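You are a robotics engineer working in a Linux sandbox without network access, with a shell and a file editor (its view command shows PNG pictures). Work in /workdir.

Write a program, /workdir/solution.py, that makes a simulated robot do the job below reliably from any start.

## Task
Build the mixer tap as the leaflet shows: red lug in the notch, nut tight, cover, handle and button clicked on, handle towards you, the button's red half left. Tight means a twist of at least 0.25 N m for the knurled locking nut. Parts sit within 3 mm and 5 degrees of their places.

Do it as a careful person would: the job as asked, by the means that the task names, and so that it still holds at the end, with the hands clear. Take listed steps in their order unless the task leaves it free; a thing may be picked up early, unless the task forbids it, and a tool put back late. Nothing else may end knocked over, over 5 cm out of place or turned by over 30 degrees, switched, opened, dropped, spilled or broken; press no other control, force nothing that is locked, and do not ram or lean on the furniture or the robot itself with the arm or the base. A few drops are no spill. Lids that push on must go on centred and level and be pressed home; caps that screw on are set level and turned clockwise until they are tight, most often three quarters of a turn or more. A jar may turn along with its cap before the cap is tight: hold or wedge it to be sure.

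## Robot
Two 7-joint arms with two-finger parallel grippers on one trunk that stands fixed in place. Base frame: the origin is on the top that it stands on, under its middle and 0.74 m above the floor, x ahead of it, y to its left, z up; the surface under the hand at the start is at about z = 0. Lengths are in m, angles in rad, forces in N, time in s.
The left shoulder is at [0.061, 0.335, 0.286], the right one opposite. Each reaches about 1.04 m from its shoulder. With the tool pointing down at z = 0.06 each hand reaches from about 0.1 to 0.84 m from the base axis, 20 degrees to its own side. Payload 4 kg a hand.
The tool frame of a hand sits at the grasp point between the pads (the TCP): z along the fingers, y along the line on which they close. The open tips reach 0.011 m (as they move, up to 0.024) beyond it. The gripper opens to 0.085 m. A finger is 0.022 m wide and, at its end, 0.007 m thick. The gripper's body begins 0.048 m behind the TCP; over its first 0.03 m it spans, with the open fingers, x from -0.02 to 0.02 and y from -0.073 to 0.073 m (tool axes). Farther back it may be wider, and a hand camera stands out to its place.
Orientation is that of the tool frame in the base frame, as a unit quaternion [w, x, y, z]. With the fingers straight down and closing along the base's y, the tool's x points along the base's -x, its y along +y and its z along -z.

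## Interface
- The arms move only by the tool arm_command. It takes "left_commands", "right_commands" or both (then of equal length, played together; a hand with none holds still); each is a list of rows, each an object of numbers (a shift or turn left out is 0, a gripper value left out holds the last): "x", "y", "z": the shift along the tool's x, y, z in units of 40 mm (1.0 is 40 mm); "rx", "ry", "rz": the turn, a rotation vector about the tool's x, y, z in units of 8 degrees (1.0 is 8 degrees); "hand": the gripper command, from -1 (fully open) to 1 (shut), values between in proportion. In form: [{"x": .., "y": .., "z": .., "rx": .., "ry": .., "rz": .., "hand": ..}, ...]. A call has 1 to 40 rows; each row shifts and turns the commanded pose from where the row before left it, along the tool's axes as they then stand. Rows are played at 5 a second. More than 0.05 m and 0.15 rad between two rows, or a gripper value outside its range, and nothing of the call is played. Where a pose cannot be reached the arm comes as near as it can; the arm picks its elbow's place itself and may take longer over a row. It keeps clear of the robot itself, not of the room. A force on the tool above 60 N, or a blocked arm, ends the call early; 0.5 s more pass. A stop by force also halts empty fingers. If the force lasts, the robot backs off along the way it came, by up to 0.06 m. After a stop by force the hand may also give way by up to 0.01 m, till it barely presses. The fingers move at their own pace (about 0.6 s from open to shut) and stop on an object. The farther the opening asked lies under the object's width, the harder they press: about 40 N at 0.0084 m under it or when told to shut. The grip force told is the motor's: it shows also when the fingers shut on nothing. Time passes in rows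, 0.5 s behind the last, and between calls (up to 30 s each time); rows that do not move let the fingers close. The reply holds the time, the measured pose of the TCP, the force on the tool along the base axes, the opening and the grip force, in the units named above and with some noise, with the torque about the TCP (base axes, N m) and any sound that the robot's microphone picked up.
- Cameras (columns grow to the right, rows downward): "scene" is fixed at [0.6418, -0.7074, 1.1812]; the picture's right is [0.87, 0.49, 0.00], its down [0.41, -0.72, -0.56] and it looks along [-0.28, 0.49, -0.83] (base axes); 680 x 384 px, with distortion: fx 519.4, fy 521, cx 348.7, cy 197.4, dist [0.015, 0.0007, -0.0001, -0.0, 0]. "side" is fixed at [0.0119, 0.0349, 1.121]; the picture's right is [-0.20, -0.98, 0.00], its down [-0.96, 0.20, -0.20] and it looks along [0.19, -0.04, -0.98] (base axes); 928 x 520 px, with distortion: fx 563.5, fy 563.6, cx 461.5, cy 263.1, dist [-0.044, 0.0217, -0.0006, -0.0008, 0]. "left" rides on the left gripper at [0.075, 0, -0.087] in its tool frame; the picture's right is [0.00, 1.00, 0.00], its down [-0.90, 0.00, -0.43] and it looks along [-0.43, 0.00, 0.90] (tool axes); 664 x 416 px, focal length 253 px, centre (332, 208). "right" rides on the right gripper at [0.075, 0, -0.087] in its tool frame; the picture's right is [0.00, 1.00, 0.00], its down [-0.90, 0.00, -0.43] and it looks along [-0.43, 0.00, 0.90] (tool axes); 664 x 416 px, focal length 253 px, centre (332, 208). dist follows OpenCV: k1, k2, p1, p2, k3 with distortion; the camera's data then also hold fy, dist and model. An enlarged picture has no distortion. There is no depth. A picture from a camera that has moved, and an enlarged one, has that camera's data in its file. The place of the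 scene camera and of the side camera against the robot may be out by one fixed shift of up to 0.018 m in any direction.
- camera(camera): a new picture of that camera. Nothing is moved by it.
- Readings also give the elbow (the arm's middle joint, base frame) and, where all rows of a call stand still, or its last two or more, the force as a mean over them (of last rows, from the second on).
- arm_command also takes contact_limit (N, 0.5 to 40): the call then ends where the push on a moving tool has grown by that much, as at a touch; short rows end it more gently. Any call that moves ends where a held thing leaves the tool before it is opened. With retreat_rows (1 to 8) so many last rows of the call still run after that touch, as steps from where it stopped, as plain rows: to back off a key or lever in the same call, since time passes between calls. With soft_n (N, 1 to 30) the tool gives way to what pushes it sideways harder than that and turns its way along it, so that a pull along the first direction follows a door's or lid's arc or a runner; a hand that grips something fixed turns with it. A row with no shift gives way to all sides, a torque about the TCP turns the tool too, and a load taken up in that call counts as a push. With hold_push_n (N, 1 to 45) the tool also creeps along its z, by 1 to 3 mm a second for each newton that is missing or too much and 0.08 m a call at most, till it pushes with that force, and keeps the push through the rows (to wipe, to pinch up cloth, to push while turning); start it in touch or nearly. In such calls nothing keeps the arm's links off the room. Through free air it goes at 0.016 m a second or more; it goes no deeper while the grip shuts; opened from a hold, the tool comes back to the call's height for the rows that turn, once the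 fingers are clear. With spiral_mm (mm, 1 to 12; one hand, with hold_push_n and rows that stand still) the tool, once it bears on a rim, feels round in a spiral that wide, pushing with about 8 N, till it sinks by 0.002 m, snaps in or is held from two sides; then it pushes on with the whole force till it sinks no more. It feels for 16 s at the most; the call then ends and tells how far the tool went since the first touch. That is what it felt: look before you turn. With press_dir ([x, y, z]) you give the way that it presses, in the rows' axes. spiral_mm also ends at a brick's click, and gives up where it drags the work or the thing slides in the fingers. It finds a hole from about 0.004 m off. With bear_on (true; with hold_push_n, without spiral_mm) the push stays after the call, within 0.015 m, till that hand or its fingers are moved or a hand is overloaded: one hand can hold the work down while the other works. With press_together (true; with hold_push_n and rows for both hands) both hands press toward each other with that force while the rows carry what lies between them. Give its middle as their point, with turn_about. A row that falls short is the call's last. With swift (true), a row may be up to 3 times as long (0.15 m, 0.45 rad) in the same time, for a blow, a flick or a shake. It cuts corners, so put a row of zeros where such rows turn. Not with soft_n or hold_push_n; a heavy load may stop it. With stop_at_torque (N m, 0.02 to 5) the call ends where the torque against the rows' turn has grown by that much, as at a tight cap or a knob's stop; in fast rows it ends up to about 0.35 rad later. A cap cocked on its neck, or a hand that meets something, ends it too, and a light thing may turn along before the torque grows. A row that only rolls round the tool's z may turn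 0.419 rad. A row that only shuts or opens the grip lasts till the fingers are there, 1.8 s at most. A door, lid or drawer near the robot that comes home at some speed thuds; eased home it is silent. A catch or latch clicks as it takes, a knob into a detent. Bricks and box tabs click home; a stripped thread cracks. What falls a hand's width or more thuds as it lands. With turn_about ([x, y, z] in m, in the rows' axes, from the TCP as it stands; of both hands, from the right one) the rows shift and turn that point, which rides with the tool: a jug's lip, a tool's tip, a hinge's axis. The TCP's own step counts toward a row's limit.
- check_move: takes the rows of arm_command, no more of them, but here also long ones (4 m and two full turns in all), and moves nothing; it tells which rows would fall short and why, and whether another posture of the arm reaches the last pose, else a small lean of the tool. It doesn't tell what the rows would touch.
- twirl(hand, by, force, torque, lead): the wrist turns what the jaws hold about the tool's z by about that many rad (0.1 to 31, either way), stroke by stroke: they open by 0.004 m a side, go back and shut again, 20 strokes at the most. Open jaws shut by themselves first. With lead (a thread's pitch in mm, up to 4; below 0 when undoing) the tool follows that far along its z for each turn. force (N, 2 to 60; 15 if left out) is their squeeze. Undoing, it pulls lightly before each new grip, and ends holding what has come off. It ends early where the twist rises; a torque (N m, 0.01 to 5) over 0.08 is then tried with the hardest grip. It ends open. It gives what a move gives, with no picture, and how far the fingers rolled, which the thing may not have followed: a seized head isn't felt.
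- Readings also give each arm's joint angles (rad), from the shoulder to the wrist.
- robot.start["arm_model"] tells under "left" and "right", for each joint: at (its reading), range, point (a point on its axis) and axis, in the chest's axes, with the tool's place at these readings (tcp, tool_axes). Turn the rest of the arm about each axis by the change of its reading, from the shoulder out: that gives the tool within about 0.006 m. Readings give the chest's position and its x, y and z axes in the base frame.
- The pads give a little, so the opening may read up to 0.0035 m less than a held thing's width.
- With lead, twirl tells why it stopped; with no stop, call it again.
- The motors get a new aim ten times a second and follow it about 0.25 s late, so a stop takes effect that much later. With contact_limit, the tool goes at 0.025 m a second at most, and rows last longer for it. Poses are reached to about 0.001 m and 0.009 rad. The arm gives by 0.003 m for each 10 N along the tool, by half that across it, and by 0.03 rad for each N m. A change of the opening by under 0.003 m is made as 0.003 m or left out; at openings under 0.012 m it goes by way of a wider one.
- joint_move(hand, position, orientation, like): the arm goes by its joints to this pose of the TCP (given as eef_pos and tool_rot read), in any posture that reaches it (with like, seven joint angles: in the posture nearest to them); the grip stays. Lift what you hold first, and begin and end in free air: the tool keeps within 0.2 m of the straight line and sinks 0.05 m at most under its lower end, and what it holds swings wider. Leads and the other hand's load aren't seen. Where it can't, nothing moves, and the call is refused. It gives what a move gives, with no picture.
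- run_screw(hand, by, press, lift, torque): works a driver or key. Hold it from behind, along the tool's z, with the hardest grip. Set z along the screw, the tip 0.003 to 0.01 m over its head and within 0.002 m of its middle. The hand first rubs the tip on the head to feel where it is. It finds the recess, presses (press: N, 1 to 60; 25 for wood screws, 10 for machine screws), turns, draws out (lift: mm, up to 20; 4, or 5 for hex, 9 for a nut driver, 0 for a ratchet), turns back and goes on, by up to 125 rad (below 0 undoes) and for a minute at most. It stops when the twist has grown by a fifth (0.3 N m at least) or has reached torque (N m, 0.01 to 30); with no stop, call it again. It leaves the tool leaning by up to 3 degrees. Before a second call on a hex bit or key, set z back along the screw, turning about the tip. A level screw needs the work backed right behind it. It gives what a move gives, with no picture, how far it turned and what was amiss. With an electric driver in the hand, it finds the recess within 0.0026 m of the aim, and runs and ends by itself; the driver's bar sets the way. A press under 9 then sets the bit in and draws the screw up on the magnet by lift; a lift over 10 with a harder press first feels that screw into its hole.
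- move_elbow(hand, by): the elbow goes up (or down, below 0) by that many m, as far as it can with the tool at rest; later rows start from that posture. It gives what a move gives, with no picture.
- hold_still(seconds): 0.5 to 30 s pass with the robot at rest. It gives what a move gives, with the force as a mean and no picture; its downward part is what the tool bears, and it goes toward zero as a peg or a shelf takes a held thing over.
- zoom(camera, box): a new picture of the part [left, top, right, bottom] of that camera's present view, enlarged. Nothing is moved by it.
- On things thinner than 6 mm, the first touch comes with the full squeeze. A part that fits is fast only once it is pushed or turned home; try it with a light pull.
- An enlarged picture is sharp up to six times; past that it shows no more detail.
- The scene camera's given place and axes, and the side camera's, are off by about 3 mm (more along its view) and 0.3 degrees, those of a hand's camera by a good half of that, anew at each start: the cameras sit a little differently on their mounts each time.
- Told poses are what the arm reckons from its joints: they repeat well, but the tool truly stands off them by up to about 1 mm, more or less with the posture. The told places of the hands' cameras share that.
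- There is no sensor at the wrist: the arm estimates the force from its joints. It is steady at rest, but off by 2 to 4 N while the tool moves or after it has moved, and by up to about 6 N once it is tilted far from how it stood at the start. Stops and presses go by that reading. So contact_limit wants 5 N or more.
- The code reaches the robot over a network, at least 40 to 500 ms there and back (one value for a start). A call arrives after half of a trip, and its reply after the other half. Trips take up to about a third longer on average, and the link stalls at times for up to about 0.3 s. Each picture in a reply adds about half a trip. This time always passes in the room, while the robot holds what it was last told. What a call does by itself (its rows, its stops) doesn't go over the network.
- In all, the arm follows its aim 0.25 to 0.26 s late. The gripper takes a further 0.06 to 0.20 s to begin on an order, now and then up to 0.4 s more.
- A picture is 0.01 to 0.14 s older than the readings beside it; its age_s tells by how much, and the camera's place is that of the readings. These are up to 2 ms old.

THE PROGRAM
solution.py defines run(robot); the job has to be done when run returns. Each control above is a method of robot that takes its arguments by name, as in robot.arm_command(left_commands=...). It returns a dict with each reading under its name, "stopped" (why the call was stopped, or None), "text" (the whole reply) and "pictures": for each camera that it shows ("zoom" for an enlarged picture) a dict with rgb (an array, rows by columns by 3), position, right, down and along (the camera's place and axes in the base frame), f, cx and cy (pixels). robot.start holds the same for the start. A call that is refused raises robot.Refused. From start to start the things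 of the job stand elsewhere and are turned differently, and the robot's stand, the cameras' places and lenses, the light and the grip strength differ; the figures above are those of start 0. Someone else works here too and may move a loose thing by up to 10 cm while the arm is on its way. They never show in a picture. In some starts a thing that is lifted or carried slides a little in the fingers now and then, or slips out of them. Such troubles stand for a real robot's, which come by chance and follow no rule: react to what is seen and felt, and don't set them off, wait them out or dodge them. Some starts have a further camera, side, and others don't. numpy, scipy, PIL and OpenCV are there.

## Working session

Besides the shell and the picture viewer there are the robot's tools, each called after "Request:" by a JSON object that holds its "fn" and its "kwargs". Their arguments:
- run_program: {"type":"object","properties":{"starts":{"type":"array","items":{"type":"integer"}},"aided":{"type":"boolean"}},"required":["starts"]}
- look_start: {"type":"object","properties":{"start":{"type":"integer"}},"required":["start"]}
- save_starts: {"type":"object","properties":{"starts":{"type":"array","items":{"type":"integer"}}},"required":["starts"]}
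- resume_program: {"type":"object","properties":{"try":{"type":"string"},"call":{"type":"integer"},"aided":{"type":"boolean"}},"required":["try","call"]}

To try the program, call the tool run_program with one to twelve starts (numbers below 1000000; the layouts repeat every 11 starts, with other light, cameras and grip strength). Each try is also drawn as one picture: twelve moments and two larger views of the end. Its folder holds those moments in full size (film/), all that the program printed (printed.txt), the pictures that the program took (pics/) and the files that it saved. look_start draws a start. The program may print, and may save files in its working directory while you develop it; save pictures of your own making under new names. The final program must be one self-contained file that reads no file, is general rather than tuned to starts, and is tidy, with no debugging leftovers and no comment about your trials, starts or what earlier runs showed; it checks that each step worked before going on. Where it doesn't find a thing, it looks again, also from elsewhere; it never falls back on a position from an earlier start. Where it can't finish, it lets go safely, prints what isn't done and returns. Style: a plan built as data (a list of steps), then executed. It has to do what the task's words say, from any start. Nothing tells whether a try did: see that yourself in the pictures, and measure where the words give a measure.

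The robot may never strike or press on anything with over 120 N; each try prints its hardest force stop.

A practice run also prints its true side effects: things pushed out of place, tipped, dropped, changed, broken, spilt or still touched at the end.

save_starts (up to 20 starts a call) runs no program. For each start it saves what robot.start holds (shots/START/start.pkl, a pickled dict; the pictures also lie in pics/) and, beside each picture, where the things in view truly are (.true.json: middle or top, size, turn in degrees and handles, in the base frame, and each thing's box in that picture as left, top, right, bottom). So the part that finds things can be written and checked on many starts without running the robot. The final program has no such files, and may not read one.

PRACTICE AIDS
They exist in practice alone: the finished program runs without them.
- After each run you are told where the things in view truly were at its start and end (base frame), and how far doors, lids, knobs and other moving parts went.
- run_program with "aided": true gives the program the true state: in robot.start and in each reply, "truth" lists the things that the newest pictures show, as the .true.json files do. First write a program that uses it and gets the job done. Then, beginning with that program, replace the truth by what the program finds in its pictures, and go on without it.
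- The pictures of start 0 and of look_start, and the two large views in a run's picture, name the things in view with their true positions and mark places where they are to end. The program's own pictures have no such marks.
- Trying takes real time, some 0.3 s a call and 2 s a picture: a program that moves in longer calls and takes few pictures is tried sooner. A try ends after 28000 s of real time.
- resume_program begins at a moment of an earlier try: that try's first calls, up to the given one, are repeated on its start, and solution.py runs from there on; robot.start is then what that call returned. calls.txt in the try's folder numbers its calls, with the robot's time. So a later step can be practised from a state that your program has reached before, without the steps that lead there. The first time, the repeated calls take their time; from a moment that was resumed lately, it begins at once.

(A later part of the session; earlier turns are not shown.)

Request:
{"fn": "run_program", "kwargs": {"starts": [3]}}

```text
start 3: the program ran to its end; ended at 1625 s after 990 calls; force stops 0; side effects: none; picture: runs/021_start3/film.png
truly, at the start (base frame, m): base gasket middle [0.139, 0.23, 0.016], turned -74.0 degrees; plinth ring middle [0.397, 0.176, 0.007], turned -11.0 degrees; slide ring middle [0.163, 0.148, 0.016], turned -74.0 degrees; swivel spout middle [0.17, -0.101, 0.036], turned 37.0 degrees; slide ring middle [0.187, 0.065, 0.016], turned -74.0 degrees; valve cartridge middle [0.366, -0.124, 0.036], turned 90.0 degrees; knurled locking nut middle [0.433, 0.277, 0.008], turned 148.0 degrees; dome cover middle [0.415, -0.37, 0.012], turned -163.0 degrees; tap handle middle [0.293, -0.286, 0.017], turned -90.0 degrees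; hot and cold button middle [0.393, -0.281, 0.006], turned 3.0 degrees; tap carton middle [0.63, 0.37, 0.035], turned -86.0 degrees; mixer tap leaflet middle [0.572, -0.181, 0.133], turned -91.0 degrees; ring rest middle [0.163, 0.148, 0.007], turned -74.0 degrees
truly, at the end (base frame, m): base gasket middle [0.255, -0.1, 0.071], turned -31.0 degrees; plinth ring middle [0.397, 0.176, 0.007], turned -11.0 degrees; slide ring middle [0.164, 0.148, 0.016], turned -73.0 degrees; swivel spout middle [0.17, -0.101, 0.036], turned 37.0 degrees; slide ring middle [0.19, 0.067, 0.016], turned -72.0 degrees; valve cartridge middle [0.366, -0.124, 0.036], turned 90.0 degrees; knurled locking nut middle [0.433, 0.277, 0.008], turned 148.0 degrees; dome cover middle [0.415, -0.37, 0.012], turned -163.0 degrees; tap handle middle [0.293, -0.286, 0.017], turned -90.0 degrees; hot and cold button middle [0.393, -0.281, 0.006], turned 3.0 degrees; prop block middle [0.225, -0.423, 0.017], turned -90.0 degrees
t1408 l joint0  p[230.  330.3 369.6] F[ 0.5  0.2 -0.4] w85.1 
   #853 t1413 r joint0  p[249.5  49.9 360.2] F[0.7 0.3 1.7] w85.1 
  take right cost 0.08 yaw 90 lean 0 swivel -0.00
   #861 t1421 r joint0  p[  89.3 -163.   369.6] F[0.8 0.  1.4] w85.1 
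   #863 t1428 l joint0  p[250.1  49.9 359.9] F[ 0.5  2.2 -0.6] w85.1 
  take left cost 0.13 yaw -90 lean 0 swivel 0.00
   #872 t1440 r joint0  p[ 119.8 -169.8  359.7] F[ 0.6 -0.7  2.4] w85.1 
  take right cost 0.12 yaw 0 lean 0 swivel -0.00
   #881 t1452 l joint0  p[380.   50.1 359.9] F[-1.3  1.2 -0.6] w85.1 
  take left cost 0.11 yaw 180 lean 0 swivel 0.00
   #889 t1460 r joint0  p[ 219.5 -388.5  370.3] F[-0.4  0.7  2.1] w85.1 
   #891 t1469 l joint0  p[  -0.  -169.9  360. ] F[2.6 0.1 0.3] w85.1 
  take left cost 0.45 yaw -90 lean 0 swivel 0.00
   #899 t1477 l joint0  p[112.2  35.3 370. ] F[ 0.  -0.1 -1.1] w85.1 
   #901 t1483 r joint0  p[ 419.9 -349.8  360.1] F[-0.3 -1.2  1.3] w85.1 
  take right cost 1.03 yaw -165 lean 0 swivel 0.45
   #910 t1493 l joint0  p[120.3 170.5 360.2] F[-1.9 -1.8 -0.4] w85.1 
  take left cost 0.07 yaw 0 lean 0 swivel 0.00
   #919 t1509 r joint0  p[ 250.  -449.9  360.2] F[-1.  -0.4  1.7] w85.1 
  take right cost 0.20 yaw 0 lean 0 swivel -0.00
   #928 t1526 l joint0  p[269.8 259.3 360.1] F[-1.3  0.1 -0.9] w85.1 
  take left cost 0.39 yaw 180 lean 0 swivel 0.45
   #937 t1542 l joint0  p[270.  260.4 359.9] F[-0.2  0.  -0.1] w85.1 
  take left cost 0.18 yaw 0 lean 0 swivel 0.00
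   #945 t1550 l joint0  p[219.6 388.3 369.8] F[ 1.9 -1.  -1.4] w85.1 
   #947 t1556 r joint0  p[ -0.8 170.2 359.7] F[-0.1 -1.1  2.4] w85.1 
  take right cost 0.43 yaw 90 lean 0 swivel -0.00
   #956 t1572 r joint0  p[ 100.1 -550.3  360.3] F[-0.1 -0.5  2.2] w85.1 
  take right cost 0.59 yaw 90 lean 0 swivel 0.45
   #965 t1583 l joint0  p[199.5 450.2 359.9] F[ 0.6 -0.7 -0.6] w85.1 
  take left cost 0.07 yaw 0 lean 0 swivel 0.00
   #974 t1600 l joint0  p[419.9 449.5 359.7] F[-0.3  1.  -0.4] w85.1 
  take left cost 0.50 yaw 180 lean 0 swivel 0.45
   #983 t1623 l joint0  p[ 99.8 509.8 360.2] F[2.  1.3 0.6] w85.1 
  take left cost 1.07 yaw -90 lean 0 swivel 0.45
gasket on the body: not found: gasket
=== 13 hands clear (call 990, t 1623, real 1042)
Not done: gasket on the body; plinth ring on the gasket; lower slide ring on; room made for the spout; spout on; upper slide ring on; cartridge in, its red lug in the notch; nut tight; dome cover clicked on; handle clicked on, towards the robot; button clicked on, red half left
```

```bash
cd /workdir; ls; ls runs | tail -5; wc -l src/*.py dev/*.py; grep -n "===" runs/021_start3/printed.txt
```

```text
build.sh
dev
mk.sh
my
pics
runs
shots
solution.py
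src
src_old1
src_old2
start0
017_start0
018_start0
019_start0
020_start0
021_start3
   103 src/10_head.py
    64 src/15_colour.py
   187 src/20_vision.py
   249 src/30_parts.py
   205 src/40_arm.py
   121 src/50_room.py
    61 src/60_mover.py
   207 src/70_scout.py
   134 src/80_hands.py
   124 src/85_job.py
    52 src/90_plan.py
    57 dev/base0.py
    17 dev/dbg.py
    33 dev/e2.py
    20 dev/e3.py
    53 dev/explore1.py
    47 dev/geo.py
    78 dev/hooks.py
    30 dev/lib.py
    18 dev/mont.py
    32 dev/prof.py
     8 dev/t1.py
     5 dev/t10.py
    47 dev/t11.py
    31 dev/t12.py
     9 dev/t13.py
     6 dev/t2.py
    17 dev/t3.py
    30 dev/t4.py
    18 dev/t5.py
    26 dev/t6.py
    14 dev/t7.py
    15 dev/t8.py
     8 dev/t9.py
    24 dev/x1.py
    35 dev/x2.py
    73 dev/x3.py
    17 dev/x4.py
    23 dev/x5.py
    74 dev/xlib.py
    23 dev/y1.py
    16 dev/y2.py
    19 dev/y3.py
  2430 total
1:=== 0 parts found (call 0, t 0, real 0)
22:=== 1 tap body measured (call 37, t 50, real 45)
51:=== 2 gasket on the body (call 63, t 90, real 60)
322:=== 13 hands clear (call 990, t 1623, real 1042)
```

```bash
cd /workdir; cat src/10_head.py src/15_colour.py src/20_vision.py
```

```text
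"""Builds the mixer tap of the leaflet with two arms and their hand cameras.

Poses are 4x4 matrices in the base frame. A part's own frame has its origin in the middle of its
underside, z along its axis and x towards its mark: the lug, the spout's nose, the lever, the red half.
"""
from dataclasses import dataclass, replace
from functools import cached_property
from itertools import product

import cv2
import numpy as np
from scipy.optimize import least_squares
from scipy.spatial.transform import Rotation

MM = 1e-3
DEG = np.pi / 180
UP = np.array([0.0, 0.0, 1.0])


class Setback(Exception):
    """A move or a check failed; the step may be tried again."""


class Dropped(Setback):
    """The part isn't in the fingers any more."""


# ---------------------------------------------------------------- geometry

def frame(position=(0, 0, 0), rotation=np.eye(3)):
    pose = np.eye(4)
    pose[:3, :3], pose[:3, 3] = rotation, position
    return pose


def twist(six):
    """The pose for a shift (first three values) and a rotation vector (last three)."""
    return frame(six[:3], Rotation.from_rotvec(six[3:]).as_matrix())


def spin(axis, angle):
    """Rotation matrices about axis 0, 1 or 2, for one angle or an array of them."""
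    angle = np.asarray(angle, float)
    i, j = (axis + 1) % 3, (axis + 2) % 3
    matrix = np.zeros(angle.shape + (3, 3))
    matrix[..., axis, axis] = 1
    matrix[..., i, i] = matrix[..., j, j] = np.cos(angle)
    matrix[..., j, i], matrix[..., i, j] = np.sin(angle), -np.sin(angle)
    return matrix


def turned(angle, axis=2):
    return frame(rotation=spin(axis, angle))


def raised(pose, height):
    return frame(UP * height) @ pose


def carried(pose, points):
    return np.atleast_2d(points) @ np.swapaxes(pose[..., :3, :3], -1, -2) + pose[..., None, :3, 3]


def unit(vectors):
    return vectors / np.maximum(np.linalg.norm(vectors, axis=-1, keepdims=True), 1e-12)


def wrapped(angle, period=2 * np.pi):
    return (angle + period / 2) % period - period / 2


def heading(pose):
    return np.arctan2(pose[1, 0], pose[0, 0])


def tilt(pose):
    return np.arccos(np.clip(pose[2, 2], -1, 1))


def apart(a, b):
    """Distance and angle between two poses."""
    return np.linalg.norm(a[:3, 3] - b[:3, 3]), Rotation.from_matrix(a[:3, :3].T @ b[:3, :3]).magnitude()


def halfway(a, b):
    return frame((a[:3, 3] + b[:3, 3]) / 2, Rotation.from_matrix([a[:3, :3], b[:3, :3]]).mean().as_matrix())


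def circle(radius, height=0.0, count=72):
    angles = np.linspace(0, 2 * np.pi, count, endpoint=False)
    return np.column_stack([radius * np.cos(angles), radius * np.sin(angles), np.full(count, height)])


def hand_down(position, yaw, pitch=0.0, roll=0.0):
    """The tool pointing down, its camera on the side given by yaw; pitch leans the wrist away from that side."""
    return frame(position, spin(2, yaw) @ np.diag([1.0, -1.0, -1.0]) @ spin(1, pitch) @ spin(0, roll))


def grid(*values):
    """Every combination of the values, one array for each."""
    return [axis.ravel() for axis in np.meshgrid(*values, indexing="ij")]


# ---------------------------------------------------------------- colours

TABLE_COLOUR = np.array([84.0, 100.0, 89.5])


def hues(colours):
    """By how much green outweighs red, and blue (log ratios)."""
    logs = np.log(colours + 4)
    return logs[..., 1] - logs[..., 0], logs[..., 1] - logs[..., 2]


def ramp(values, zero, one):
    return np.clip((values - zero) / (one - zero), 0, 1)


def colour_gain(rgb, otherwise):
    """The gain that gives the green table its standard colour, if enough of it is in the picture."""
    smooth = cv2.GaussianBlur(rgb.astype(np.float32), (0, 0), 1.5)
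    a, b = hues(smooth)
    green = (a > 0) & (b > 0) & (a + b > 0.23) & (a + b < 0.6) & (smooth[..., 1] > 45)
    return TABLE_COLOUR / np.median(smooth[green], axis=0) if green.mean() > 0.1 else otherwise


def table(colours):
    a, b = hues(colours)
    return ramp(np.hypot(np.minimum(a - 0.17, (a - 0.17) / 2), (b - 0.11) / 1.5), 0.11, 0.06) * ramp(b, 0.03, 0.06)


def steel(colours):
    a, b = hues(colours)
    return ramp(np.hypot(a, b / 1.5), 0.25, 0.15) * (1 - table(colours)) * (colours[..., 1] > 0)


def white(colours):
    return steel(colours) * ramp(colours[..., 1], 90, 140)


def black(colours):
    return steel(colours) * ramp(colours[..., 1], 110, 80)


def brass(colours):
    a, b = hues(colours)
    return ramp(b, 0.06, 0.2) * ramp(a, 0.12, 0.04)


def wood(colours):
    a, b = hues(colours)
    return ramp(b, 0.04, 0.14) * ramp(a, -0.03, -0.15)


def no_wood(colours):
    return 1 - wood(colours)


def red(colours):
    a, b = hues(colours)
    return ramp(-a - np.maximum(b, 0), 0.1, 0.5)


def blue(colours):
    return ramp(-hues(colours)[1], 0.05, 0.3)


# ---------------------------------------------------------------- pictures and edge fitting

ALL, NEAR, FAR = 0, 0.2, -0.6      # arcs of a circle, by the cosine of their ends' angle from the camera's side


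@dataclass(frozen=True)
class Outline:
    """The edges that a thing shows from above, in its own frame and in mm."""
    circles: tuple = ()     # radius, height and the arc that shows
    rods: tuple = ()        # radius and end points of cylinders, which show their silhouettes
    lines: tuple = ()       # pairs of end points

    def seen_from(self, eye):
        """Points on the edges and their tangents, for a camera at eye."""
        points, tangents = [], []
        for radius, height, side in self.circles:
            ring = circle(radius * MM, height * MM, int(np.clip(3.5 * radius, 24, 84)))
            ring = ring[np.sign(side) * (unit(ring[:, :2]) @ unit(eye[:2])) >= abs(side)]
            points.append(ring)
            tangents.append(unit(np.cross(UP, ring)))
        lines = [np.array(line) * MM for line in self.lines]
        for radius, *ends in self.rods:
            ends = np.array(ends) * MM
            axis = unit(ends[1] - ends[0])
            sight = eye - ends[0] - axis * ((eye - ends[0]) @ axis)
            share = radius * MM / np.linalg.norm(sight)
            for sign in (-1, 1) if share < 0.5 else ():
                normal = share * unit(sight) + sign * np.sqrt(1 - share ** 2) * np.cross(axis, unit(sight))
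                lines.append(ends + radius * MM * normal)
        for start, end in lines:
            count = int(np.clip(np.linalg.norm(end - start) / MM, 4, 30))
            points.append(np.linspace(start, end, count))
            tangents.append(np.tile(unit(end - start), (count, 1)))
        return np.vstack(points), np.vstack(tangents)


class View:
    """An undistorted picture and the pose of the camera that took it."""

    def __init__(self, rgb, pose, f, centre):
        self.rgb, self.pose, self.f, self.centre = rgb, pose, f, np.array(centre, float)
        self.eye, self.size = pose[:3, 3], np.array(rgb.shape[1::-1])

    @classmethod
    def of(cls, picture, mount, gain):
        axes = Rotation.from_matrix(np.column_stack([picture[key] for key in ("right", "down", "along")]))
        pose = frame(picture["position"], axes.as_matrix()) @ twist(mount)
        return cls((picture["rgb"] * gain).astype(np.float32), pose, picture["f"], (picture["cx"], picture["cy"]))

    @classmethod
    def from_above(cls, views, pixel=MM):
        """Joins pictures from one place into one that looks straight down, where level circles are round."""
        eye = views[0].eye
        half = int(1.3 * eye[2] / pixel)
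        whole = cls(np.zeros((2 * half, 2 * half, 3), np.float32), hand_down(eye, 0), eye[2] / pixel, (half, half))
        for view in views:
            warp = view.lens @ view.pose[:3, :3].T @ whole.pose[:3, :3] @ np.linalg.inv(whole.lens)
            cv2.warpPerspective(view.rgb, warp, whole.rgb.shape[:2], whole.rgb,
                                cv2.INTER_LINEAR | cv2.WARP_INVERSE_MAP, cv2.BORDER_TRANSPARENT)
        return whole

    @property
    def lens(self):
        return np.array([[self.f, 0, self.centre[0]], [0, self.f, self.centre[1]], [0, 0, 1]])

    def project(self, points):
        local = (np.asarray(points) - self.eye) @ self.pose[:3, :3]
        return self.centre + self.f * local[..., :2] / np.maximum(local[..., 2:], 1e-3)

    def ray(self, pixels):
        flat = (np.asarray(pixels, float) - self.centre) / self.f
        return np.concatenate([flat, np.ones(flat.shape[:-1] + (1,))], axis=-1) @ self.pose[:3, :3].T

    def on_level(self, pixels, height):
        rays = self.ray(pixels)
        return self.eye + rays * (height - self.eye[2]) / rays[..., 2:]

    def holds(self, pixels, margin=2):
        return np.all((pixels >= margin) & (pixels < self.size - margin), axis=-1)

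    def sample(self, image, pixels):
        flat = np.asarray(pixels, np.float32).reshape(-1, np.shape(pixels)[-2], 2)
        values = cv2.remap(image, flat, None, cv2.INTER_LINEAR)
        return values.reshape(np.shape(pixels)[:-1] + image.shape[2:])

    def colours(self, points):
        return self.sample(self.smooth, self.project(points))

    @cached_property
    def smooth(self):
        return cv2.GaussianBlur(self.rgb, (0, 0), 1.0)

    @cached_property
    def bare(self):
        return table(self.smooth)

    @cached_property
    def slopes(self):
        """The colour gradients along the columns and rows, in units of the picture's grain."""
        level = np.sqrt(self.smooth + 8)
        across, down = cv2.Sobel(level, cv2.CV_32F, 1, 0), cv2.Sobel(level, cv2.CV_32F, 0, 1)
        size = np.sqrt((across ** 2 + down ** 2).sum(-1))
        grain = max(np.percentile(size[size > 0], 35), 0.1)
        return across / grain, down / grain

    @cached_property
    def directions(self):
        """Cosine and sine of twice the edge direction, fading to zero where there is no edge."""
        across, down = self.slopes
        xx, yy, xy = (across ** 2).sum(-1), (down ** 2).sum(-1), (across * down).sum(-1)
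        return cv2.GaussianBlur(np.dstack([xx - yy, 2 * xy]) / (xx + yy + 16)[..., None], (0, 0), 0.8)

    def trace(self, outline, pose, blockers=()):
        """The outline's unhidden points in the base frame, their pixels and the normals there."""
        points, tangents = outline.seen_from(np.linalg.solve(pose, np.append(self.eye, 1))[:3])
        points = carried(pose, points)
        pixels = self.project(points)
        along = unit(self.project(points + tangents @ pose[:3, :3].T * 1e-4) - pixels)
        shown = self.holds(pixels)
        for blocker in blockers:
            hull = cv2.convexHull(self.project(blocker).astype(np.float32))
            shown &= np.array([cv2.pointPolygonTest(hull, tuple(pixel), False) < 0 for pixel in pixels.tolist()])
        return points[shown], pixels[shown], along[shown, ::-1] * [1, -1]

    def nearest_edges(self, pixels, normals, span):
        """For each pixel, the offset along its normal to the likeliest edge, and the trust in it (0 to 1)."""
        steps = np.arange(-span - 0.5, span + 1, 0.5)
        probes = pixels[:, None] + steps[:, None] * normals[:, None]
        across, down = (self.sample(slope, probes) for slope in self.slopes)
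        nx, ny = normals[:, None, :1], normals[:, None, 1:]
        strength = np.linalg.norm(across * nx + down * ny, axis=-1)
        sideways = np.linalg.norm(down * nx - across * ny, axis=-1)
        before, middle, after = strength[:, :-2], strength[:, 1:-1], strength[:, 2:]
        trust = (middle >= before) * (middle > after) * middle ** 2 / (middle ** 2 + 4 * sideways[:, 1:-1] ** 2 + 9)
        best = np.arange(len(pixels)), np.argmax(trust * np.exp(-0.5 * (steps[1:-1] / span) ** 2), axis=1)
        bend = np.minimum(before[best] - 2 * middle[best] + after[best], -1e-6)
        return steps[1:-1][best[1]] + np.clip(0.25 * (before[best] - after[best]) / bend, -0.5, 0.5), trust[best]


def scan(view, outline, guesses, reach, level=True, blockers=()):
    """The guess, shifted by up to reach across the line of sight (or on its level), that best meets the edges."""
    distance = np.linalg.norm(guesses[0][:3, 3] - view.eye)
    span = int(np.ceil(reach * view.f / distance))
    padded = cv2.copyMakeBorder(view.directions, *[span + 1] * 4, cv2.BORDER_CONSTANT)
    windows = np.lib.stride_tricks.sliding_window_view(padded[1:, 1:], (2 * span + 1,) * 2, axis=(0, 1))
    best = (-np.inf, guesses[0])
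    for guess in guesses:
        points, pixels, normals = view.trace(outline, guess, blockers)
        if len(points) < 10:
            continue
        doubled = np.column_stack([normals[:, 0] ** 2 - normals[:, 1] ** 2, 2 * normals[:, 0] * normals[:, 1]])
        score = np.zeros(windows.shape[3:], np.float32)
        for (column, row), (cosine, sine) in zip(np.round(pixels).astype(int), doubled.tolist()):
            score += cosine * windows[row, column, 0] + sine * windows[row, column, 1]
        _, top, _, where = cv2.minMaxLoc(score / len(points))
        if top > best[0]:
            middle = points.mean(0)
            pixel = view.project(middle) + np.array(where) - span
            moved = (view.on_level(pixel, middle[2]) if level
                     else view.eye + view.ray(pixel) * ((middle - view.eye) @ view.pose[:3, 2]))
            best = (top, frame(moved - middle) @ guess)
    return best[1]


def refine(view, outline, pose, doubt, blockers=(), axes=np.eye(3)):
    """Fits the pose to the edges; doubt holds the spread of its shift along the axes and of its turn about them.

    Returns the pose and the share of the outline that lies on an edge.
    """
    both = np.kron(np.eye(2), axes)
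    stiffness, change = both @ np.diag(1 / np.asarray(doubt, float) ** 2) @ both.T, np.zeros(6)
    for span in (4, 4, 3, 3, 2, 2, 2, 1.5):
        points, pixels, normals = view.trace(outline, pose, blockers)
        if len(points) < 10:
            return pose, 0.0
        offsets, trust = view.nearest_edges(pixels, normals, span)
        pivot = points.mean(0)
        pull = np.stack([((view.project(points + step) - pixels) * normals).sum(-1) / 1e-5
                         for step in np.eye(3) * 1e-5], axis=-1)
        rows = np.hstack([pull, np.cross(points - pivot, pull)])
        weighted = rows.T * (trust / (1 + (3 * offsets / span) ** 2))
        step = np.linalg.solve(weighted @ rows + stiffness, weighted @ offsets - stiffness @ change)
        change += step
        pose = frame(pivot) @ twist(step) @ frame(-pivot) @ pose
    return pose, float(np.mean(trust * (np.abs(offsets) < 1.2)))
```

```bash
cd /workdir; cat src/30_parts.py
```

```text
# ---------------------------------------------------------------- the parts

def ring(radius, height):
    return circle(radius, height, 24)


def bar(start, end):
    return np.linspace(start, end, 24)


def mirrored(start, end):
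    """A line and its mirror image on the part's other side."""
    return (start, end), (np.multiply(start, (1, -1, 1)), np.multiply(end, (1, -1, 1)))


def rectangle(x, y, height):
    """The sides of a level rectangle, short of its corners."""
    return (*mirrored((-0.85 * x, y, height), (0.85 * x, y, height)),
            *(((end, -0.85 * y, height), (end, 0.85 * y, height)) for end in (x, -x)))


def sectors(middles, reach):
    return tuple(middle + turn for middle in middles for turn in range(-reach, reach + 1, 15))


@dataclass(frozen=True)
class Grip:
    """A way to hold a part; lengths are in mm, angles in degrees."""
    width: float
    tips: float                         # height of the fingers' lowest corner in the part's frame
    turns: tuple = tuple(range(0, 360, 15))
    lean: float = 24
    offset: float = 0                   # of the TCP from the part's axis, along the line of closing
    play: float = 16                    # how much wider the fingers come and go
    felt: bool = False                  # the tips first touch what the part lies on
    square: bool = False                # the pads lie on flat faces, so that the part can't roll between them
    outline: Outline = None             # what still shows truly, if the fingers hide edges or are mirrored in them

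    @property
    def opening(self):
        return (self.width + self.play) * MM

    def poses(self):
        """Tool poses in the part's frame, and the lean of each."""
        turns, leans = grid(np.array(self.turns) * DEG, np.unique(np.linspace(-self.lean, self.lean, 7)) * DEG)
        back = frame((0, self.offset * MM, -tip_reach(self.width * MM)))
        return np.array([hand_down(UP * (self.tips + 11 * abs(np.sin(lean))) * MM, turn, lean) @ back
                         for turn, lean in zip(turns, leans)]), leans


@dataclass(frozen=True, eq=False)
class Kind:
    """How one sort of part looks and is held when it lies in one way; lengths are in mm and in its own frame."""
    name: str
    radius: float
    height: float
    outline: Outline
    paints: tuple                       # colour tests, each with the points at which it holds
    grip: Grip = None
    marks: tuple = ()                   # paints that tell which way the part is turned
    limb: tuple = ()                    # balls that cover what stands out from the round body
    rise: float = 0                     # of its origin above the table
    tip: float = 0                      # degrees by which its x dips
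    ground: tuple = ()                  # paints of what it lies on

    @property
    def top(self):
        return np.array([0, 0, self.outline.circles[0][1] * MM])

    @property
    def stance(self):
        return frame(UP * self.rise * MM, spin(1, self.tip * DEG))

    @property
    def limb_balls(self):
        return np.reshape(self.limb, (-1, 4)) * MM


def on_rest(kind, grip):
    """The thin ring as it lies on the rest's two rails, its x along them."""
    rails = (*mirrored((-14, 11, 0), (14, 11, 0)), *mirrored((-9, 16, 0), (9, 16, 0)))
    beside = np.vstack([bar((-32, y, -14), (32, y, -14)) for y in (-30, 30)])
    return replace(kind, rise=14, grip=grip, outline=replace(kind.outline, lines=rails),
                   ground=((wood, ring(8, 0)), (no_wood, beside)))


BLOCK = Outline(lines=rectangle(54.5, 74.5, 30))
BODY = Kind("tap body", 20.6, 118,
            Outline(((19.45, 118, ALL), (18.1, 118, ALL), (17.1, 117, ALL), (20.45, 116.4, ALL), (20.6, 106, NEAR))),
            ((brass, ring(18.8, 118)), (brass, ring(9, 118))))
GASKET = Kind("gasket", 28, 4, Outline(((28, 4, ALL), (22.3, 4, ALL), (21.05, 2.8, ALL), (28, 0, NEAR))),
              ((black, ring(25, 4)),), Grip(9, 0, lean=0, offset=23, play=8, felt=True),
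              ground=((no_wood, ring(8, 4)),))
PLINTH = Kind("plinth ring", 29, 13, Outline(((26, 13, ALL), (21.1, 13, ALL), (29, 10.1, ALL))),
              ((steel, ring(23.5, 13)),), Grip(58, 1.2), ground=((no_wood, ring(8, 13)),))
SLIDE = Kind("slide ring", 26, 4.5, Outline(((26, 4.5, ALL), (22.3, 4.5, ALL), (21.05, 3.3, ALL), (26, 0, NEAR))),
             ((white, ring(24, 4.5)),), Grip(52, 0, lean=0, felt=True), ground=((no_wood, ring(8, 4)),))
SPOUT = Kind("spout", 26, 50, Outline(((26, 50, ALL), (21.1, 50, ALL)), rods=((9, (50, 0, 31), (130, 0, 54.5)),)),
             ((steel, ring(23.5, 50)),), Grip(52, 20, sectors((0, 180), 30), lean=30),
             marks=((steel, bar((45, 0, 33), (130, 0, 57))),),
             limb=(*np.linspace((40, 0, 28, 10), (160, 0, 63, 10), 8), (169, 0, 56, 10), (169, 0, 41, 10)),
             rise=0.5, tip=1)
BARREL = Outline(((12, 55, NEAR), (16.5, 40, NEAR), (12, 40, NEAR)),
                 ((16.5, (0, 0, 3), (0, 0, 39)), (12, (0, 0, 41), (0, 0, 54))))
CARTRIDGE = Kind("cartridge", 16.5, 72,
                 Outline(((12, 55, ALL), *BARREL.circles[1:]), BARREL.rods, rectangle(4.45, 4.45, 71.2)),
                 ((white, ring(9, 56)), (blue, ring(14.5, 40))),
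                 Grip(9, 57, (0, 90, 180, 270), lean=36, square=True, outline=BARREL),
                 marks=((red, bar((18.2, -3.5, 40), (18.2, 3.5, 40))),))
NUT = Kind("nut", 24.8, 15, Outline(((23.8, 15, ALL), (13, 15, ALL), (24.8, 14, ALL))),
           ((brass, ring(18.5, 15)),), Grip(49.6, 2.5, lean=30))
DOME = Kind("dome cover", 28.8, 24.5, Outline(((26.5, 20.5, ALL), (13.4, 24.5, ALL))),
            ((steel, ring(19, 23.5)),), Grip(57.6, 2.5))
LEVER = mirrored((25, 7.15, 18.7), (80, 7.15, 30.7))
HANDLE = Kind("handle", 20, 28, Outline(((19.5, 20.5, ALL), (4, 27.1, ALL)), lines=LEVER),
              ((steel, ring(12, 22)), (white, ring(1.5, 28))),
              Grip(40, 3.5, sectors((0, 180), 30), lean=30,
                   outline=Outline(((4, 27.1, ALL), (4, 22, NEAR), (19.1, 21.1, FAR), (20, 0.7, NEAR)),
                                   ((4, (0, 0, 22), (0, 0, 27)),), LEVER)),
              marks=((steel, bar((28, 0, 20), (82, 0, 32))),),
              limb=tuple(np.linspace((28, 0, 16, 8), (82, 0, 28, 8), 5)))
BUTTON = Kind("button", 10, 11.5,
              Outline(((8.3, 11.5, ALL), (10, 9.5, ALL), (10, 0, NEAR)), lines=(((0, -7, 11.5), (0, 7, 11.5)),)),
              ((lambda c: red(c) + blue(c), ring(5, 11.5)),), Grip(20, 1.5),
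              marks=((red, bar((3, -6, 11.5), (3, 6, 11.5))), (blue, bar((-3, -6, 11.5), (-3, 6, 11.5)))))
KINDS = (BODY, GASKET, on_rest(GASKET, GASKET.grip), PLINTH, SLIDE, on_rest(SLIDE, Grip(52, -6, sectors((0, 180), 15))),
         SPOUT, replace(SPOUT, rise=5.4, tip=12.3), CARTRIDGE, NUT, DOME, HANDLE, BUTTON)


# ---------------------------------------------------------------- finding the parts in pictures

@dataclass
class Sighting:
    kind: Kind
    pose: np.ndarray
    score: float
    eye: np.ndarray

    @property
    def top(self):
        return carried(self.pose, self.kind.top)[0]

    def miss(self, points):
        """By how much the line of sight misses the nearest of the points."""
        return np.linalg.norm(np.cross(points - self.eye, unit(self.top - self.eye)), axis=-1).min()


def painted(view, paints, poses):
    """How well the picture's colours agree with the paints, from 0 to 1, for a pose or an array of poses."""
    return np.prod([test(view.colours(carried(poses, points * MM))).mean(-1) for test, points in paints], axis=0)


def turns_of(view, kind, pose, paints):
    """The pose turned about the vertical in the ways that suit the paints; a mark out of sight faces away."""
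    pivot, angles = carried(pose, kind.top)[0], np.arange(0, 360, 3) * DEG
    poses = np.array([frame(pivot) @ turned(angle) @ frame(-pivot) @ pose for angle in angles])
    agreement = painted(view, paints, poses)
    if agreement.max() < 0.15:
        agreement = poses[:, :2, 0] @ unit((pivot - view.eye)[:2])
    best = np.argsort(-agreement)[:30]
    return poses[best[agreement[best] >= 0.85 * agreement.max()]]


def lying(view, kind, guess, reach):
    """Fits a part that lies within reach of the guess, turned any way."""
    pose = scan(view, Outline(kind.outline.circles), [guess], reach)
    if kind.marks or kind.rise:
        pose = scan(view, kind.outline, turns_of(view, kind, pose, kind.marks or kind.ground), 2 * MM)
    rocking = 0.02 if kind.tip else 1e-4
    pose, quality = refine(view, kind.outline, pose, (3 * MM, 3 * MM, 0.3 * MM, rocking, rocking, 0.05))
    paints = kind.paints + kind.ground + (kind.marks if kind.limb else ())
    return Sighting(kind, pose, quality * painted(view, paints, pose), view.eye)


def round_spots(view, kind, count=7):
    """Poses at which a view from above shows circles as large as the kind's first two, with table around them."""
    top = carried(kind.stance, kind.top)[0]
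    scale = view.f / (view.eye[2] - top[2]) * MM
    radii = [radius * scale for radius, _, side in kind.outline.circles[:2] if side == ALL]
    half = int(max(radii)) + 3
    across, down = np.meshgrid(*[np.arange(-half, half + 1.0)] * 2)
    distance, angle = np.hypot(across, down), np.arctan2(down, across)
    band = sum(np.exp(-0.5 * (distance - radius) ** 2) for radius in radii)
    response = sum(cv2.filter2D(view.directions[..., axis], -1, band * wave(2 * angle) / band.sum())
                   for axis, wave in enumerate((np.cos, np.sin)))
    response *= ramp(cv2.blur(view.bare, (220, 220)), 0.03, 0.15)
    for _ in range(count):
        _, strength, _, pixel = cv2.minMaxLoc(response)
        if strength > 0.15:
            yield frame(view.on_level(pixel, top[2]) - top) @ kind.stance
        cv2.circle(response, pixel, 12, 0, -1)


def sightings(view, names):
    found = [lying(view, kind, guess, 2 * MM) for kind in KINDS if kind.name in names
             for guess in round_spots(view, kind)]
    return [sighting for sighting in found if sighting.score > 0.2]


def agreed(found, names):
    """At most one sighting for each entry of names: those that most views agree on, no two on the same spot."""
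    groups = []
    for sighting in sorted(found, key=lambda each: -each.score):
        group = next((group for group in groups if group[0].kind is sighting.kind
                      and np.linalg.norm(group[0].top - sighting.top) < 14 * MM), None)
        if group is None:
            groups.append([sighting])
        elif all(other.eye is not sighting.eye for other in group):
            group.append(sighting)
    names, chosen = list(names), []
    for group in sorted(groups, key=lambda group: -sum(each.score ** 2 for each in group)):
        best = group[0]
        if best.kind.name in names and best.score > 0.35 and all(best.miss(other.top) > 18 * MM for other in chosen):
            names.remove(best.kind.name)
            chosen.append(best)
    return chosen


def sighted(view, kind, guess, reach):
    """Fits an upright part at close range, where its size tells how far away it is."""
    away = unit(carried(guess, kind.top)[0] - view.eye)
    guesses = [frame(away * depth) @ guess for depth in np.arange(-reach, reach, 1.5 * MM)]
    pose = scan(view, kind.outline, guesses, reach, level=False)
    return refine(view, kind.outline, pose, (5 * MM, 5 * MM, 5 * MM, 1e-5, 1e-5, 1e-5))


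def gripped(view, kind, expected, tool):
    """Fits a part between the fingers: it may have slid along their pads, or turned on them."""
    outline, axes = kind.grip.outline or kind.outline, tool[:3, :3]
    pivot = tool[:3, 3] + axes[:, 2] * (tip_reach(kind.grip.width * MM) - 7 * MM)
    guesses = [frame(pivot + unit(pivot - view.eye) * depth * MM) @ twist(np.append([0, 0, 0], axes[:, 1] * lean * DEG))
               @ frame(-pivot) @ expected for depth in (0, -2, 2, -4, 4, -7, 7) for lean in (0, -2, 2, -4, 4, -8, 8)]
    pose = scan(view, Outline(outline.circles), guesses, 8 * MM, level=False)
    rolls = kind.marks and not kind.grip.square
    if rolls:
        pose = scan(view, outline, [pose @ turned(angle * DEG) for angle in range(-16, 17, 2)], 0.5 * MM, level=False)
    return refine(view, outline, pose, (2 * MM, 2 * MM, 2 * MM, 0.003, 0.03, 0.03 if rolls else 1e-4), axes=axes)


def seated(view, kind, expected, reach):
    """Fits a part on the tap's axis, up to reach above its place."""
    top = carried(expected, kind.top)[0]
    tube = [np.vstack([circle(20.5 * MM, top[2]), circle(20.5 * MM, BODY.height * MM)]) + top * [1, 1, 0]]
    blockers = tube if top[2] < 0.11 else ()
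    guesses = [raised(expected, height) for height in np.arange(-3 * MM, reach, 1.5 * MM)]
    pose = scan(view, Outline(kind.outline.circles), guesses, 0.7 * MM, blockers=blockers)
    if kind.marks:
        pose = scan(view, kind.outline, turns_of(view, kind, pose, kind.marks), 0.5 * MM, blockers=blockers)
    return refine(view, kind.outline, pose, (0.3 * MM, 0.3 * MM, 2 * MM, 0.01, 0.01, 0.05), blockers)
```

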